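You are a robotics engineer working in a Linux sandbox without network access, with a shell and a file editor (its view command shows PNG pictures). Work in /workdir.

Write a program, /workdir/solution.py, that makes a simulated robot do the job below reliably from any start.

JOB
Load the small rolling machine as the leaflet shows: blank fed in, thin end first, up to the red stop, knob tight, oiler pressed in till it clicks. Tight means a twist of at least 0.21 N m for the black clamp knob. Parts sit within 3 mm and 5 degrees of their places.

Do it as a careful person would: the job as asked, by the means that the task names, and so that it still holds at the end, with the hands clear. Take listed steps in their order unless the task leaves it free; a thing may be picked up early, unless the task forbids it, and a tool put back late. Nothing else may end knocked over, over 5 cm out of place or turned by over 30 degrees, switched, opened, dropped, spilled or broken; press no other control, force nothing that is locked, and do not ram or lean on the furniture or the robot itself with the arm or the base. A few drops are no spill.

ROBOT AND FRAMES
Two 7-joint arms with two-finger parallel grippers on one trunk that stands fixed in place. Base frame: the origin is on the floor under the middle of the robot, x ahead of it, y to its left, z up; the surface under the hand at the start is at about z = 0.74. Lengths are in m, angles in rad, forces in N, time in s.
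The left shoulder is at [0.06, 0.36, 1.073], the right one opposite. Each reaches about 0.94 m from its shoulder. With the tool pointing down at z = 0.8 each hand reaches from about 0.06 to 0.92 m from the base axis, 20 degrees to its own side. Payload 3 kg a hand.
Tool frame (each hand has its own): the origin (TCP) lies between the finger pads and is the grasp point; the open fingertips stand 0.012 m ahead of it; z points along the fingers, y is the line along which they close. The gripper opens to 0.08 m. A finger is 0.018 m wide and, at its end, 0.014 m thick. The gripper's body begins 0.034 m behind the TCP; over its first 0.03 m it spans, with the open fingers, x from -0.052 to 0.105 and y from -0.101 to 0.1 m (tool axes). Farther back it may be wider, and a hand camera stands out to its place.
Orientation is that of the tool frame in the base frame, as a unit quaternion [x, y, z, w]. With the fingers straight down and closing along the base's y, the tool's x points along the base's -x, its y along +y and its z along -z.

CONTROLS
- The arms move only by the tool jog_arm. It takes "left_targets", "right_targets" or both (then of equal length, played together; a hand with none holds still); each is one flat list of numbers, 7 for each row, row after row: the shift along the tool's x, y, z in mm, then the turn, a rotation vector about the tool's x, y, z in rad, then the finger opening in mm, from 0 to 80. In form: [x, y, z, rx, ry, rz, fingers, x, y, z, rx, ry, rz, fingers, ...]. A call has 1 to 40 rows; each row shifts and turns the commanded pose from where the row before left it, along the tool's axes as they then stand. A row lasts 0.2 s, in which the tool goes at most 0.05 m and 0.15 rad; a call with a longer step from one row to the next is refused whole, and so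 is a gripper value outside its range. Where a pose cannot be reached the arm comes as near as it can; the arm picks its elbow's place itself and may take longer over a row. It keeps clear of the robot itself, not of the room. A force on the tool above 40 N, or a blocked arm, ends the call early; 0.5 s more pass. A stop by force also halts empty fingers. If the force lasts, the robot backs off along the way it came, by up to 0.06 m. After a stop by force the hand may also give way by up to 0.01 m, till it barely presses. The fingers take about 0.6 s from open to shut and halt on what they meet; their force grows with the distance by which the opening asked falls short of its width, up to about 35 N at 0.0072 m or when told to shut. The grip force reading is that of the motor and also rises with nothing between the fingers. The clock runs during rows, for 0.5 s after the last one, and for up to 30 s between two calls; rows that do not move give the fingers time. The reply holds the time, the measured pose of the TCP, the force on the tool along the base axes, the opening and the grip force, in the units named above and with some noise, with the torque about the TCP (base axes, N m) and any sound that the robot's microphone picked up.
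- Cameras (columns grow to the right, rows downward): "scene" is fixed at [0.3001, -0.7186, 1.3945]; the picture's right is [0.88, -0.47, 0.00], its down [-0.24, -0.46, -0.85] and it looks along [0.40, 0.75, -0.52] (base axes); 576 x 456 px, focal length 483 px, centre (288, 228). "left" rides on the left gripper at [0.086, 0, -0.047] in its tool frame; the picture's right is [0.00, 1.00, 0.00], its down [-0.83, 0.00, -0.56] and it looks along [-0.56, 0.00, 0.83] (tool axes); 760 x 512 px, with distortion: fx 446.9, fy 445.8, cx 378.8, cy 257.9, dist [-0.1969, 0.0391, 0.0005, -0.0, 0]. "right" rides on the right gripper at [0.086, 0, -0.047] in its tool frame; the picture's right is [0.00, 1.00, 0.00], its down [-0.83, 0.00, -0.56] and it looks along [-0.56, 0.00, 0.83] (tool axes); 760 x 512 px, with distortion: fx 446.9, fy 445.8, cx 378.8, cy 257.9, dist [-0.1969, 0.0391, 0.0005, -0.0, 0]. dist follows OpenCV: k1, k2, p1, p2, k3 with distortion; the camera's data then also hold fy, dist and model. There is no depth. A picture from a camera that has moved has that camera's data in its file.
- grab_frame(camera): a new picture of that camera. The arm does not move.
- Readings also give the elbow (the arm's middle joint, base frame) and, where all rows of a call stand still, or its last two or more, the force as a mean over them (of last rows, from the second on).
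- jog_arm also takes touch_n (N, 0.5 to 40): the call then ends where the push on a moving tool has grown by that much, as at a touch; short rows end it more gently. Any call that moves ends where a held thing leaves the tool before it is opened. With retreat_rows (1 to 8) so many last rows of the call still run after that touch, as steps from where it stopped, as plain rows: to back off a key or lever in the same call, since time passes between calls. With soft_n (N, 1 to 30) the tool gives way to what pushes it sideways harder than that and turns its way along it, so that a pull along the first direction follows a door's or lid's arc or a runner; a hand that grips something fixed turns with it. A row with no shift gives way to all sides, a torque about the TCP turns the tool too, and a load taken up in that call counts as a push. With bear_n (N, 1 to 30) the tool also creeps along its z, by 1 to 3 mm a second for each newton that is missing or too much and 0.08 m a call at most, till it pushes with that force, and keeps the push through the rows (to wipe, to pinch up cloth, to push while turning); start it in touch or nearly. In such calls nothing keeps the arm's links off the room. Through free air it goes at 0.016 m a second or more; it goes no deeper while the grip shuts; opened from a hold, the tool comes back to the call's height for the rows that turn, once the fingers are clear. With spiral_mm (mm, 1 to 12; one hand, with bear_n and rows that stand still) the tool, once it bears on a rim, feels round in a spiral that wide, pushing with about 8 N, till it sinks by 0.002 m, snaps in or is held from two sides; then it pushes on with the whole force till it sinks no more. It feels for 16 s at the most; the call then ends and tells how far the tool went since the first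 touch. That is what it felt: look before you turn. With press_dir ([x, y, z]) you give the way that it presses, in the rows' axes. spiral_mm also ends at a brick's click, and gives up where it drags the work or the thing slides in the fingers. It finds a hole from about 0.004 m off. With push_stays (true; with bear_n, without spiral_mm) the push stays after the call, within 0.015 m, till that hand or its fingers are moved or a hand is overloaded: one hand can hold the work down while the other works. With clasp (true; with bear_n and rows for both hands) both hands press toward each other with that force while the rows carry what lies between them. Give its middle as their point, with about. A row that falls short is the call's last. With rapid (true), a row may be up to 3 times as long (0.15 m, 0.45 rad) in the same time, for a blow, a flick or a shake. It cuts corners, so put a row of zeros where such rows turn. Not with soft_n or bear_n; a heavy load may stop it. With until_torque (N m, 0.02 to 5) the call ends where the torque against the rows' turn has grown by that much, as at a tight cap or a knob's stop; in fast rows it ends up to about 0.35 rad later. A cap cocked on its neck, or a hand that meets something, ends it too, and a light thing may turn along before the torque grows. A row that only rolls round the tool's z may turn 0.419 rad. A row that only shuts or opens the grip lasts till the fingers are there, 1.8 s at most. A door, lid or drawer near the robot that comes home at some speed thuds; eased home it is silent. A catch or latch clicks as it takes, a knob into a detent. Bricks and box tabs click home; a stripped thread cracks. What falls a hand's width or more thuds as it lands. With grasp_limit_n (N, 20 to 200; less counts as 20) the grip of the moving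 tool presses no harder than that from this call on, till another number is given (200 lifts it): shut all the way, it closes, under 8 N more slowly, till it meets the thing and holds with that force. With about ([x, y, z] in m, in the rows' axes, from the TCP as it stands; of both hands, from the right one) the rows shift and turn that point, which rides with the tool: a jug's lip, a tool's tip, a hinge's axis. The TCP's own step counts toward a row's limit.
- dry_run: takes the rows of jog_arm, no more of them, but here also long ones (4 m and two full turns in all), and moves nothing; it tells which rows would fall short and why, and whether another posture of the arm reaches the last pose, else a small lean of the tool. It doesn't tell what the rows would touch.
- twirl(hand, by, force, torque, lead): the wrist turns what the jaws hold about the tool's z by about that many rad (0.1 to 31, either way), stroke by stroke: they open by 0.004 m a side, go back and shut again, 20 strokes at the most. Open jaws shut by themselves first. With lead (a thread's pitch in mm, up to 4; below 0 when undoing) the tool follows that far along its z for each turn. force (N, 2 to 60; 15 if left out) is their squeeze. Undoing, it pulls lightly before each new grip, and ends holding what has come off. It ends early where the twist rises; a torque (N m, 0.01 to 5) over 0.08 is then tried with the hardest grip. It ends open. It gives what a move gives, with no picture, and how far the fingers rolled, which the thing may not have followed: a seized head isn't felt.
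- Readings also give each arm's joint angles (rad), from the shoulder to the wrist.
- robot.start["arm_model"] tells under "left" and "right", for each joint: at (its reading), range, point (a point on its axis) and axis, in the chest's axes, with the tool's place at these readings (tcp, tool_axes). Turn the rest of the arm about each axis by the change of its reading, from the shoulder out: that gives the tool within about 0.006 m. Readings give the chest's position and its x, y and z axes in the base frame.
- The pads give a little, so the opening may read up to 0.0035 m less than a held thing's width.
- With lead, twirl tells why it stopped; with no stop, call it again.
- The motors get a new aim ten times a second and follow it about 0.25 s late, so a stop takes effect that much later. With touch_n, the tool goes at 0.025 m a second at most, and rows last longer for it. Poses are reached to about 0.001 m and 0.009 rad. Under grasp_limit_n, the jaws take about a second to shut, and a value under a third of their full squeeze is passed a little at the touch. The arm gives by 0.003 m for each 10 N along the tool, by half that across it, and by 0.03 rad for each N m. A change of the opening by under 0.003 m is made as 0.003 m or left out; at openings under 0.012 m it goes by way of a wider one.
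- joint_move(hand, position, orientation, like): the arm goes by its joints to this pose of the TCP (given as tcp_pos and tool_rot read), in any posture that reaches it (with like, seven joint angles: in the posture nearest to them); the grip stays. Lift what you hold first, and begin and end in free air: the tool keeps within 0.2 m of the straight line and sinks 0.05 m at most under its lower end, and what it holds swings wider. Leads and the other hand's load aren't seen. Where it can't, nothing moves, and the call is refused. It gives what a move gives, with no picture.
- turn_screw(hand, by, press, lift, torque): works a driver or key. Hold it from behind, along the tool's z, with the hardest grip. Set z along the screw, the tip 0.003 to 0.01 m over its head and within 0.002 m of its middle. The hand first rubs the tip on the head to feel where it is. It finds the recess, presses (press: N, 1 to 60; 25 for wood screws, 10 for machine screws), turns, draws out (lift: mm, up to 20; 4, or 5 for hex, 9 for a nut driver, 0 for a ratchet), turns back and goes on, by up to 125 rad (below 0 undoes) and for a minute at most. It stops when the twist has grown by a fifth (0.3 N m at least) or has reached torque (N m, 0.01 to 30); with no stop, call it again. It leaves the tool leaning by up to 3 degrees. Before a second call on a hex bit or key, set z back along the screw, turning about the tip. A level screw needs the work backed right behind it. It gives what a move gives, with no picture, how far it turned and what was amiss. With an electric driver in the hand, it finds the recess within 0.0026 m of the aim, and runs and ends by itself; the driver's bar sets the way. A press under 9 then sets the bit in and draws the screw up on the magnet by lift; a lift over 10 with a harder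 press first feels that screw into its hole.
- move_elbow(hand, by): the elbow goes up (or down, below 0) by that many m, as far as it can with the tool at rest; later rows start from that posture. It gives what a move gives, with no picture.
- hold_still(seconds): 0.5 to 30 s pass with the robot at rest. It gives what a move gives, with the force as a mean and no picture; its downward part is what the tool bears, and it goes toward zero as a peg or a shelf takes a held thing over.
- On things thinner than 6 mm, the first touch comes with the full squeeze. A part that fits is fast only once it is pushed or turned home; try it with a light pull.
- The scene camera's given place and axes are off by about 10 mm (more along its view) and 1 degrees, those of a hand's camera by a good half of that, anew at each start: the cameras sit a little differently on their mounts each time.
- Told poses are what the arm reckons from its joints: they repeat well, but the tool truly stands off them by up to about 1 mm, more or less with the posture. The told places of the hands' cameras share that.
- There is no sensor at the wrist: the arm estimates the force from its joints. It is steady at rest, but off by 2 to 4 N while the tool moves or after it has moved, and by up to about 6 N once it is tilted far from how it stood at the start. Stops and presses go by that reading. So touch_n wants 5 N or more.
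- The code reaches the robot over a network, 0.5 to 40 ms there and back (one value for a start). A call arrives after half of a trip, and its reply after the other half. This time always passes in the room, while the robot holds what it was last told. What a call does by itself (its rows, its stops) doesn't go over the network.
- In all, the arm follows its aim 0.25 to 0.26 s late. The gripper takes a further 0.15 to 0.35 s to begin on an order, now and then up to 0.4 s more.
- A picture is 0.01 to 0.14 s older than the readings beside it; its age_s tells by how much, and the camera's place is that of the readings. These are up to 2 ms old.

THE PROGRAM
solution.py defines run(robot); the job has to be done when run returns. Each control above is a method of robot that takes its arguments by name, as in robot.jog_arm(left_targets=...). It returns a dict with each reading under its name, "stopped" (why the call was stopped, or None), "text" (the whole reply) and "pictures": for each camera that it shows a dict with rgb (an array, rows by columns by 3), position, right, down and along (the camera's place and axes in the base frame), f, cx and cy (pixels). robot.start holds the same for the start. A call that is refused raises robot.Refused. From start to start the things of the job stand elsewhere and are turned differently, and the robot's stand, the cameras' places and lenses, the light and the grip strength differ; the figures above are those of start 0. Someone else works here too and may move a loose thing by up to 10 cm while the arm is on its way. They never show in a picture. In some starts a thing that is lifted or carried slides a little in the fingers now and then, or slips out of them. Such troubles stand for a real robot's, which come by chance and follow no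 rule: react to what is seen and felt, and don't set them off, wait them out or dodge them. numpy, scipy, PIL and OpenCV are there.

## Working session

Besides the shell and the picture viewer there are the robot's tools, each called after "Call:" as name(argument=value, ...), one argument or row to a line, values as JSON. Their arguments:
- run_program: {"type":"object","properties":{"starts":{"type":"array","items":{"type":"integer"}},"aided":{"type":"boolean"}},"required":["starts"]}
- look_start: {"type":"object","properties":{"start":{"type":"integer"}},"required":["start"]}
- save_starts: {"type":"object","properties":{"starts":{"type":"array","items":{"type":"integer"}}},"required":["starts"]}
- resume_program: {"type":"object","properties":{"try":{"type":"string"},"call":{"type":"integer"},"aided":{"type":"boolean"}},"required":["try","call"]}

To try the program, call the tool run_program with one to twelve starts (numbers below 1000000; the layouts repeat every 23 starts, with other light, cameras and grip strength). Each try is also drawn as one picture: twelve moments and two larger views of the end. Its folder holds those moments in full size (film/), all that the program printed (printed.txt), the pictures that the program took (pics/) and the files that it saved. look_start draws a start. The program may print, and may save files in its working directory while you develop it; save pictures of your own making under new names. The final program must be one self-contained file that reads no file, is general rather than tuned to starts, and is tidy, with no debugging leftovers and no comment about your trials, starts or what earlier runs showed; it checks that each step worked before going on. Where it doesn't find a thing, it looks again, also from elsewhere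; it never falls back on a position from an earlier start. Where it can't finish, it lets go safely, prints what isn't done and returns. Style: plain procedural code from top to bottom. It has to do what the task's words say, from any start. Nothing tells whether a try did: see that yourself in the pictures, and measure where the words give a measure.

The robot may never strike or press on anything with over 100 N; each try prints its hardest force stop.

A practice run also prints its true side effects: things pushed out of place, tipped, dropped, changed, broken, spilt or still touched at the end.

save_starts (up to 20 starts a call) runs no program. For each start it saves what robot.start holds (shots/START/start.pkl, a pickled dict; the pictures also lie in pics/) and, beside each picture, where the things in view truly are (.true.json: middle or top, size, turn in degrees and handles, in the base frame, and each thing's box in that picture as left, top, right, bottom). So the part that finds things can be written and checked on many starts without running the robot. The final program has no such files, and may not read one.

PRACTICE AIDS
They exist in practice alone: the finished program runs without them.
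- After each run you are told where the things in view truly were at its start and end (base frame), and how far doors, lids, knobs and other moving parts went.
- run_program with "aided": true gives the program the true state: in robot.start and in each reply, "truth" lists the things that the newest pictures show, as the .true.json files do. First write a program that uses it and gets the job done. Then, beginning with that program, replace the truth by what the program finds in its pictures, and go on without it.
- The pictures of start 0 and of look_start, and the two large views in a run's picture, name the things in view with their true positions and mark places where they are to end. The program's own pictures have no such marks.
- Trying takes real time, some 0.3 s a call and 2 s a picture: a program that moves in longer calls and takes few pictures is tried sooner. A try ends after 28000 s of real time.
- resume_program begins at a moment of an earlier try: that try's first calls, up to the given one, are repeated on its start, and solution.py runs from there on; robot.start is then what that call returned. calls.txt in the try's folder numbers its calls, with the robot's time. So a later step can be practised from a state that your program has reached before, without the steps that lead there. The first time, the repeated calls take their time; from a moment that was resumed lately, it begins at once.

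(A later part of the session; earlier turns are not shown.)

View /tmp/o.png

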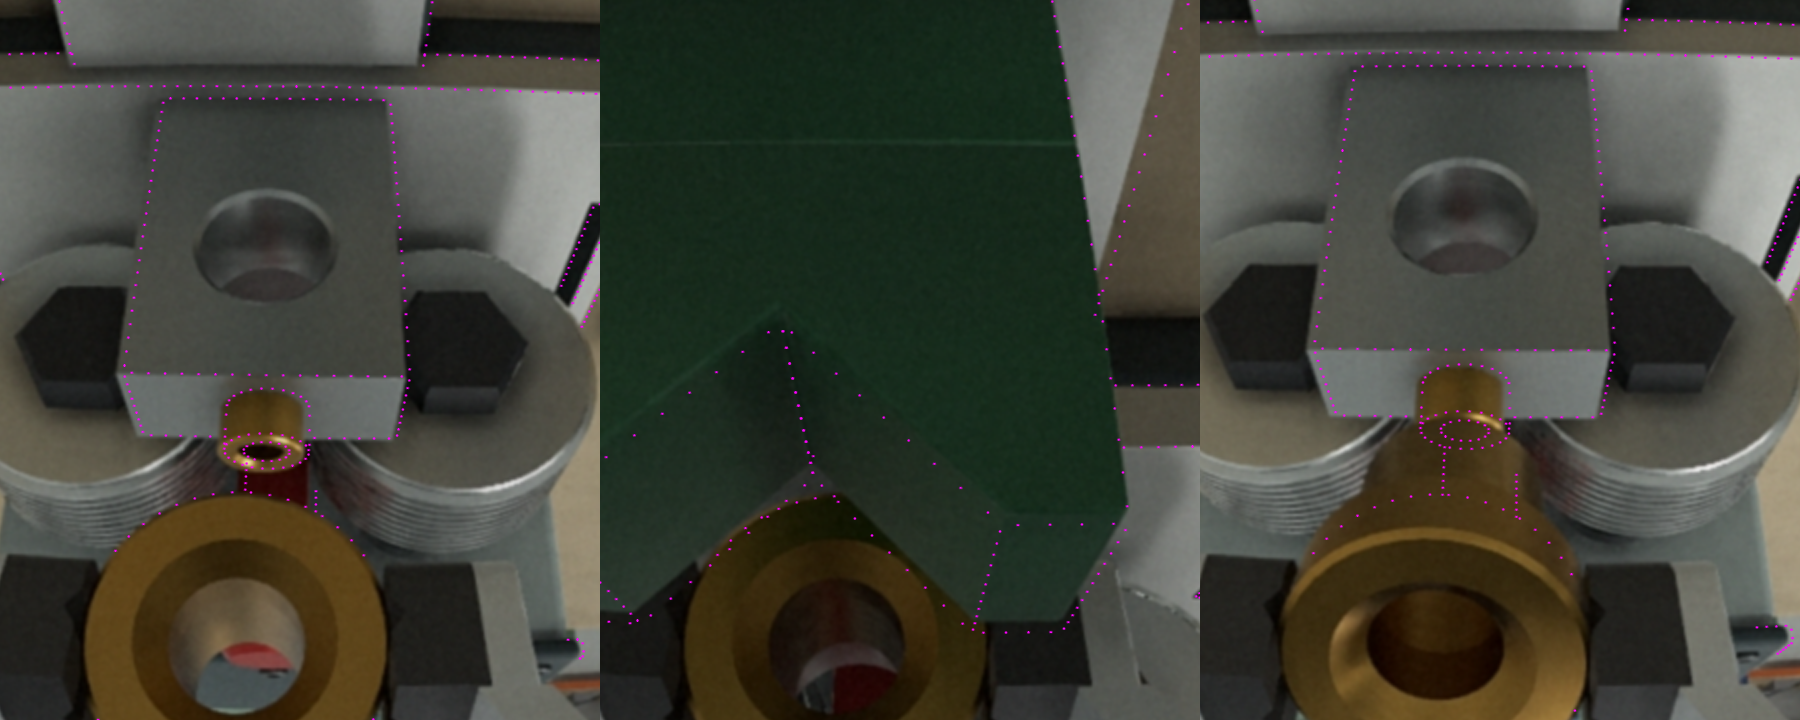

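```bash
cd /workdir && ls -la src dev tools && wc -l src/*.py
```

```text
dev:
total 28
drwxr-xr-x  2 agent agent 4096 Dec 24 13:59 .
drwxr-xr-x 10 agent agent 4096 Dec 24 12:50 ..
-rw-r--r--  1 agent agent 3087 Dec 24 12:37 base0.py
-rw-r--r--  1 agent agent 1601 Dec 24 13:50 hook_a.py
-rw-r--r--  1 agent agent 1530 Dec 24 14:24 hook_b.py
-rw-r--r--  1 agent agent 2610 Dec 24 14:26 hook_log.py
-rw-r--r--  1 agent agent  257 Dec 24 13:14 hook_survey.py

src:
total 108
drwxr-xr-x  2 agent agent  4096 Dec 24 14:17 .
drwxr-xr-x 10 agent agent  4096 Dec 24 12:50 ..
-rw-r--r--  1 agent agent  7742 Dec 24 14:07 10_geom.py
-rw-r--r--  1 agent agent  6725 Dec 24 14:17 20_models.py
-rw-r--r--  1 agent agent 15658 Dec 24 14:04 30_see.py
-rw-r--r--  1 agent agent  6870 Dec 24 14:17 40_room.py
-rw-r--r--  1 agent agent  6938 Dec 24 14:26 50_move.py
-rw-r--r--  1 agent agent 10107 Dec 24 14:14 60_find.py
-rw-r--r--  1 agent agent  8962 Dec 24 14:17 70_plan.py
-rw-r--r--  1 agent agent 13975 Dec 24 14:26 80_act.py
-rw-r--r--  1 agent agent  8204 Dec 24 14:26 90_job.py

tools:
total 80
drwxr-xr-x  2 agent agent 4096 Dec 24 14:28 .
drwxr-xr-x 10 agent agent 4096 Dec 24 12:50 ..
-rwxr-xr-x  1 agent agent  194 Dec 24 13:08 build.sh
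-rw-r--r--  1 agent agent 4061 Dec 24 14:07 bundle.py
-rw-r--r--  1 agent agent 4748 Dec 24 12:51 cal19.pkl
-rw-r--r--  1 agent agent 5545 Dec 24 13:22 cals.pkl
-rw-r--r--  1 agent agent 1171 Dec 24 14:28 close.py
-rw-r--r--  1 agent agent 2368 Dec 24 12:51 dims.py
-rwxr-xr-x  1 agent agent  256 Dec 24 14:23 lg
-rw-r--r--  1 agent agent 5865 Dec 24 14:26 lib.py
-rw-r--r--  1 agent agent  813 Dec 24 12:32 mont.py
-rw-r--r--  1 agent agent 1790 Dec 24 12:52 parts19.pkl
-rw-r--r--  1 agent agent  385 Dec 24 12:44 pk.py
-rw-r--r--  1 agent agent 1085 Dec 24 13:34 test_find.py
-rw-r--r--  1 agent agent 1597 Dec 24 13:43 test_plan.py
-rw-r--r--  1 agent agent 6766 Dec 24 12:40 tri.py
  197 src/10_geom.py
  108 src/20_models.py
  273 src/30_see.py
  149 src/40_room.py
  167 src/50_move.py
  171 src/60_find.py
  166 src/70_plan.py
  301 src/80_act.py
  204 src/90_job.py
 1736 total
```

```bash
cd /workdir && cat src/10_geom.py src/20_models.py
```

```text
import cv2
import numpy as np
from scipy import ndimage
from scipy.spatial import ConvexHull
from scipy.spatial.transform import Rotation

# ---------------------------------------------------------------- poses (4 x 4, lengths in mm)

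EX, EY, EZ = np.eye(3)


def unit(v):
    return np.asarray(v, float) / np.linalg.norm(v)


def frame(place=(0, 0, 0), axes=np.eye(3)):
    pose = np.eye(4)
    pose[:3, :3], pose[:3, 3] = axes, place
    return pose


def shift(x, y, z):
    return frame((x, y, z))


def rot(vector):
    return cv2.Rodrigues(np.asarray(vector, float).copy())[0]


def rotvec(axes):
    return Rotation.from_matrix(axes[:3, :3]).as_rotvec()


def turn(axis, degrees):
    return frame(axes=rot(unit(axis) * np.radians(degrees)))


def inv(pose):
    return frame(-pose[:3, :3].T @ pose[:3, 3], pose[:3, :3].T)


def carry(pose, points):
    return np.asarray(points, float) @ pose[:3, :3].T + pose[:3, 3]


def nudged(pose, step):
    """The pose after a shift and a turn (six numbers) in its own axes."""
    return pose @ frame(step[:3], rot(step[3:]))


def raised(pose, by):
    return shift(0, 0, by) @ pose


def angle_between(a, b):
    return np.degrees(np.arccos(np.clip(unit(a) @ unit(b), -1, 1)))


def upright(pose, own_axis, direction):
    """The pose turned about its origin, by the least angle, till its own axis has that direction."""
    now = pose[:3, :3] @ own_axis
    axis = np.cross(now, direction)
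    if np.linalg.norm(axis) < 1e-9:
        return pose.copy()
    return frame(pose[:3, 3], turn(axis, angle_between(now, direction))[:3, :3] @ pose[:3, :3])


# ---------------------------------------------------------------- shapes made of convex solids

def solid(corners, fitted=True):
    """A convex solid. The edges of a fitted one are looked for in the pictures."""
    corners = np.asarray(corners, float)
    hull = ConvexHull(corners)
    edges = []
    for i, triangle in enumerate(hull.simplices):
        for k, j in enumerate(hull.neighbors[i]):
            a, b = hull.equations[i, :3], hull.equations[j, :3]
            if fitted and j > i and a @ b < 0.99999:
                edges.append((*corners[np.delete(triangle, k)], a, b))
    first = np.unique(hull.equations.round(4) + 0.0, axis=0, return_index=True)[1]
    return {"corners": corners, "planes": hull.equations[first], "edges": edges,
            "triangles": corners[hull.simplices], "middle": corners.mean(0), "clear": False, "dull": False,
            "radius": np.linalg.norm(corners - corners.mean(0), axis=1).max() + 2}


def dull(part):
    """A solid whose faces look alike, so that only its outline shows."""
    return {**part, "dull": True}


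def block(x0, x1, y0, y1, z0, z1, fitted=True):
    return solid([(x, y, z) for x in (x0, x1) for y in (y0, y1) for z in (z0, z1)], fitted)


def prism(outline, y0, y1, fitted=True):
    """An outline in x and z, drawn out along y."""
    return solid([(x, y, z) for x, z in outline for y in (y0, y1)], fitted)


def ring(centre, axis, radius, count=24):
    u = unit(np.cross(axis, EX if abs(axis[0]) < 0.9 else EY))
    angles = np.arange(count) * 2 * np.pi / count
    return centre + radius * (np.outer(np.cos(angles), u) + np.outer(np.sin(angles), np.cross(axis, u)))


def lathe(origin, axis, profile, fitted=True, count=24):
    """A turned solid; the profile lists (distance along the axis, radius)."""
    return solid(np.vstack([ring(np.add(origin, axis * s), axis, r, count) for s, r in profile]), fitted)


def vee(x, half, notch, apex, y0, y1, z0, z1, fitted=True):
    """The two halves of a block with a V notch along y."""
    return [prism([(x, z0), (x + s * half, z0), (x + s * half, z1), (x + s * notch, z1), (x, apex)], y0, y1, fitted)
            for s in (-1, 1)]


def mark(points, normal):
    """A closed line on a face: the rim of a pocket, a hole or a screw head."""
    points = np.asarray(points, float)
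    return [(a, b, normal, normal) for a, b in zip(points, np.roll(points, -1, 0))]


def pocket(x, y, z, dx, dy):
    return mark([(x + a * dx / 2, y + b * dy / 2, z) for a, b in ((-1, -1), (1, -1), (1, 1), (-1, 1))], EZ)


def hole(centre, axis, radius):
    return mark(ring(np.array(centre, float), axis, radius, 16), axis)


def depth_in(model, points):
    """How deep each point lies in the model's solids; below 0 outside them."""
    over = points @ model["planes"][:, :3].T + model["planes"][:, 3]
    return -np.maximum.reduceat(over, model["firsts"], axis=1).min(1)


def make_model(solids, marks=(), spacing=2.0):
    """Gathers solids into one rigid thing, with points spread along its edges and over its faces."""
    model = {"solids": solids, "planes": np.vstack([s["planes"] for s in solids]),
             "firsts": np.cumsum([0] + [len(s["planes"]) for s in solids[:-1]]),
             "corners": np.vstack([s["corners"] for s in solids]), "slack": 0.4}
    low, high = model["corners"].min(0), model["corners"].max(0)
    model["middle"], model["radius"] = (low + high) / 2, np.linalg.norm(high - low) / 2
    rows = [np.zeros((0, 13))]
    for source, edges in enumerate([s["edges"] for s in solids] + list(marks)):
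        for a, b, n1, n2 in edges:
            count = max(1, round(np.linalg.norm(b - a) / spacing))
            at = a + np.outer((np.arange(count) + 0.5) / count, b - a)
            rows.append(np.hstack([at, np.tile([*unit(b - a), *n1, *n2, source], (count, 1))]))
    rows = np.vstack(rows)
    at, n1, n2 = rows[:, :3], rows[:, 6:9], rows[:, 9:12]
    cosine = (n1 * n2).sum(1, keepdims=True)
    bend = np.maximum(np.sqrt(np.maximum(1 - cosine ** 2, 0)), 1e-6)
    keep = depth_in(model, at) < 0.2
    for a, b in ((n1, n2), (n2, n1)):
        beyond = at + 0.4 * (b - a * cosine) / bend
        flush = (depth_in(model, beyond - 0.05 * a) > 0) & (depth_in(model, beyond + 0.05 * a) < 0)
        keep &= ~flush | (bend[:, 0] < 0.01)
    rows = rows[keep]
    outline_only = np.isin(rows[:, 12], [i for i, part in enumerate(solids) if part["dull"]])
    model.update(at=rows[:, :3], way=rows[:, 3:6], n1=rows[:, 6:9], n2=rows[:, 9:12], source=rows[:, 12],
                 sharp=((cosine[:, 0] < 0.85) | (bend[:, 0] < 0.01))[keep] & ~outline_only)
    return model


def skin(solids, spacing):
    """Points spread over the faces of some solids."""
    points = []
    for a, b, c in np.vstack([s["triangles"] for s in solids]):
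        n = int(np.ceil(max(np.linalg.norm(b - a), np.linalg.norm(c - a), np.linalg.norm(c - b)) / spacing * 1.5))
        u, v = np.nonzero(np.add.outer(np.arange(n + 1), np.arange(n + 1)) <= n)
        points.append(a + np.outer(u / n, b - a) + np.outer(v / n, c - a))
    points = np.vstack(points)
    return points[np.unique(np.round(points / spacing), axis=0, return_index=True)[1]]


def hidden_by(model, pose, points, eye):
    """Which points the model hides from the eye."""
    back = inv(pose)
    points, eye = carry(back, points), carry(back, eye)
    rays = points - eye
    length = np.linalg.norm(rays, axis=1)
    hidden = np.zeros(len(points), bool)
    for part in model["solids"]:
        to_middle = part["middle"] - eye
        along = rays @ to_middle / length
        near = np.nonzero((to_middle @ to_middle - along ** 2 < part["radius"] ** 2) & ~hidden
                          & (along - part["radius"] < length))[0]
        if len(near) and not part["clear"]:
            rate = rays[near] @ part["planes"][:, :3].T
            rate[np.abs(rate) < 1e-9] = 1e-9
            meet = -(part["planes"][:, :3] @ eye + part["planes"][:, 3] + model["slack"]) / rate
            enter = np.where(rate < 0, meet, 0).max(1)
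            hidden[near] = np.maximum(enter, 0) < np.where(rate > 0, meet, 1).min(1).clip(max=1)
    return hidden


# ---------------------------------------------------------------- the things of the job
# The machine's frame lies on the bench top; its y is the way in which the blank is fed.

AXIS_Z, FLOOR_Z = 68.0, 16.0          # heights of the feed axis and of all pockets' floors
RAIL_Z, PLATE_Z = 22.0, 28.0
REST_YS = (-102.0, -198.0)
STUD = np.array([23.0, -258.0, 92.0])
SOCKET = np.array([0.0, -7.0, 109.4])
STOP_Y, GUARD_Y, HOLDER_Y, PUSHER_X = 88.0, 44.0, -20.0, 11.0

MACHINE = make_model([
    block(-35, 48, -301, -22, 0, FLOOR_Z, False),
    block(-33.5, 47.1, -300.1, -23, FLOOR_Z, RAIL_Z, False),
    block(-98, 98, -22, 210, 0, FLOOR_Z, False),
    block(-96, 96, -23.8, 115.8, FLOOR_Z, PLATE_Z),
    block(-90, 90, 118, 208, FLOOR_Z, 118, False),
    dull(block(-93.7, 93.2, 115, 209.3, 117.6, 122.6)),
    block(-26, 26, HOLDER_Y, 6.1, PLATE_Z, 100.2),
    lathe(SOCKET, EZ, [(-9.2, 8), (0, 8)]),
    lathe(STUD, EZ, [(-76, 3.9), (0, 3.9)]),
    *[lathe((x, 0, AXIS_Z), EY, profile, False, 12) for x in (-42, 42)
      for profile in ([(25, 37), (65, 37)], [(65, 10), (110, 10)], [(109, 19), (118, 19)], [(17, 16), (25, 16)])],
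    dull(block(-122, -78, -370.3, -70, 0.4, 4)),
    *vee(-100, 17, 13, 16, -143, -127, 4, 29, False), *vee(-100, 17, 13, 16, -313, -297, 4, 29, False),
    dull(block(-181.1, -128.9, 16.2, 128.1, 0.4, 4)),
    lathe((-155, 38, 0), EZ, [(4, 10.6), (15.5, 10.6)]),
    *vee(-155, 22, 18, 8, 100, 123, 4, 26, False),
], [
    mark([(-33.5, -24, RAIL_Z), (-33.5, -300.1, RAIL_Z), (47.1, -300.1, RAIL_Z), (47.1, -24, RAIL_Z)], EZ)[:3],
    *[pocket(0, y, RAIL_Z, 40.8, 24.8) for y in REST_YS], pocket(PUSHER_X, STUD[1], RAIL_Z, 50.8, 36.8),
    pocket(0, STOP_Y, PLATE_Z, 20.8, 20.8), *[pocket(x, GUARD_Y, PLATE_Z, 5.9, 57.4) for x in (-86.5, 86.5)],
    hole(SOCKET, EZ, 4.4),
    *[hole((x, y, PLATE_Z + 0.3), EZ, 4.5) for x in (-84, 84) for y in (-10, 102)],
], 3.0)


# Each part's z is its axis or its upright; standing parts have their origin under the foot.
def turned(*profiles):
    return [lathe((0, 0, 0), EZ, profile) for profile in profiles]


def star(z, radius):
    angles = np.radians(np.add.outer(np.arange(6) * 60, (-13, -5, 5, 13))).ravel()
    radii = radius * np.tile((0.94, 1, 1, 0.94), 6)
    return np.c_[radii * np.cos(angles), radii * np.sin(angles), np.full(24, z)]


MODELS = {
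    "rest": make_model(vee(0, 20, 13, 44, -12, 12, 0, 57)),
    "stop": make_model([block(-10, 10, -10, 10, 0, 89)] + turned([(89, 10.5), (91.5, 13), (110, 13), (112, 11)])),
    "bush": make_model(turned([(-11, 17), (0, 17)], [(0, 13), (25, 13), (27, 11.5)])),
    "blank": make_model(turned([(-150, 7), (127, 7), (130, 4.5)], [(130, 4.5), (150, 4.5)])),
    "pusher": make_model([block(-25, 25, -18, 18, 0, 68), lathe((-11, 0, 54), EY, [(18, 7), (31, 7), (35, 5.5)])],
                         [hole((12, 0, 68), EZ, 4.6)]),
    "knob": make_model(turned([(0, 8.7), (9.5, 8.7)]) + [solid(np.vstack([star(9.5, 16.4), star(20.5, 16.4), star(22, 14.5)]))]),
    "oiler": make_model(turned([(0, 3), (1, 3.8), (9, 3.8)], [(9, 7.5), (14, 7.5)], [(14, 9), (16, 12), (18.5, 12)],
                               [(18.5, 11), (41, 11)], [(41, 12), (43.3, 12), (45.5, 5)])),
    "guard": make_model([block(-89, 89, -28, -24, 102.8, 104), block(-89, 89, 24, 28, 102.8, 104)]
                        + turned([(102.5, 6.5), (110, 6.5)], [(110, 6.5), (113, 12), (125, 12), (126, 11)])
                        + [{**pane, "clear": True} for pane in (block(-89, -84, -28, 28, 0, 102), block(84, 89, -28, 28, 0, 102),
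                                                                block(-89, 89, -28, 28, 98, 102, False))]),
}

# Each part's colour, with the solids that have it, and into how many like sectors it falls about its z.
PAINT = {"rest": ("green", [0, 1]), "stop": ("red", [0, 1]), "bush": ("gold", [0, 1]), "blank": ("grey", [0, 1]),
         "pusher": ("blue", [0]), "knob": ("black", [1]), "oiler": ("gold", [0, 1, 2, 3, 4]), "guard": ("gold", [0, 1, 3])}
SECTORS = {"rest": 2, "stop": 4, "bush": 36, "blank": 36, "pusher": 1, "knob": 6, "oiler": 36, "guard": 2}

# The ways in which each part can lie, as turns from its upright; the first is how it is laid out.
STANCES = {"rest": [(EX, 0), (EX, 90), (EY, 90), (EX, 180)], "stop": [(EX, 0), (EX, 88), (EX, 180)],
           "bush": [(EX, 99), (EX, 0), (EX, 180)], "blank": [(EX, 90)],
           "pusher": [(EX, 0), (EX, 90), (EY, 90), (EY, -90), (EX, 180), (EX, -65)],
           "knob": [(EX, 0), (EX, 180), (EX, 50)], "oiler": [(EX, 90), (EX, 180)], "guard": [(EX, 0), (EX, 90)]}
STEADY = {"rest": STANCES["rest"][:3], "stop": STANCES["stop"][:2], "pusher": STANCES["pusher"][:4], "bush": STANCES["bush"][:2],
          "knob": STANCES["knob"][:1] + STANCES["knob"][2:], "oiler": STANCES["oiler"][:1],
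          "blank": STANCES["blank"], "guard": STANCES["guard"][:1]}

# Where each part belongs, in the machine's frame and in the leaflet's order.
PLACES = {"front rest": shift(0, REST_YS[0], FLOOR_Z), "rear rest": shift(0, REST_YS[1], FLOOR_Z),
          "stop": shift(0, STOP_Y, FLOOR_Z), "bush": shift(0, HOLDER_Y, AXIS_Z) @ turn(EX, -90),
          "blank": shift(0, STOP_Y - 160, AXIS_Z) @ turn(EX, -90), "pusher": shift(PUSHER_X, STUD[1], FLOOR_Z),
          "knob": shift(*STUD[:2], FLOOR_Z + 68), "oiler": shift(*(SOCKET - 9 * EZ)), "guard": shift(0, GUARD_Y, FLOOR_Z)}

LEAFLET = make_model([prism([(0, 0), (0, 3), (189, 265), (193, 265), (193, 0)], -210, 210)], spacing=5.0)

# The hand in the tool's frame, and one finger with its pad on the plane y = 0.
HAND = make_model([
    solid([(x * a, y * b, z) for a in (-1, 1) for b in (-1, 1)
           for x, y, z in ((17, 95, -34), (20, 101, -42), (21, 102, -100), (32, 32, -98), (16, 100, -126))], False),
    block(-52, -20, -17, 17, -83, -45, False),
    prism([(74, -56), (94, -44), (107, -66), (88, -80)], -14, 14, False),
    prism([(86, -58), (90, -70), (28, -100), (24, -88)], -6, 6, False),
    lathe((0, 0, 0), EZ, [(-150, 78), (-106, 78)], False, 12),
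])
FINGER = make_model([
    block(-9, 9, 0, 14, -6, 12, False),
    solid([(x * a, y, z) for a in (-1, 1)
           for x, y, z in ((9, 0, -6), (9, 14, 0), (10.5, 8, -22), (10.5, 26, -20), (10.5, 8, -34), (10.5, 26.5, -34))], False),
])
FINGER["slack"] = -1.5


# The sharp edges of each finger's black pad, on the side that the camera sees.
PAD_EDGES = [((8.65, 9.5, -4), (8.65, 9.5, 7)), ((-6, 7.8, -6.35), (6, 7.8, -6.35)),
             ((8.55, 3, 9.8), (8.55, 7, 9.8)), ((-8.8, 3, -5.6), (-8.8, 7, -5.6))]
PADS = [make_model([block(-1, 1, 4, 5, 0, 1, False)],
                   [[(*np.multiply(edge, (side, 1, 1)), *[unit((side, 0, -1))] * 2) for edge in PAD_EDGES]], 1.0)
        for side in (1, -1)]
```

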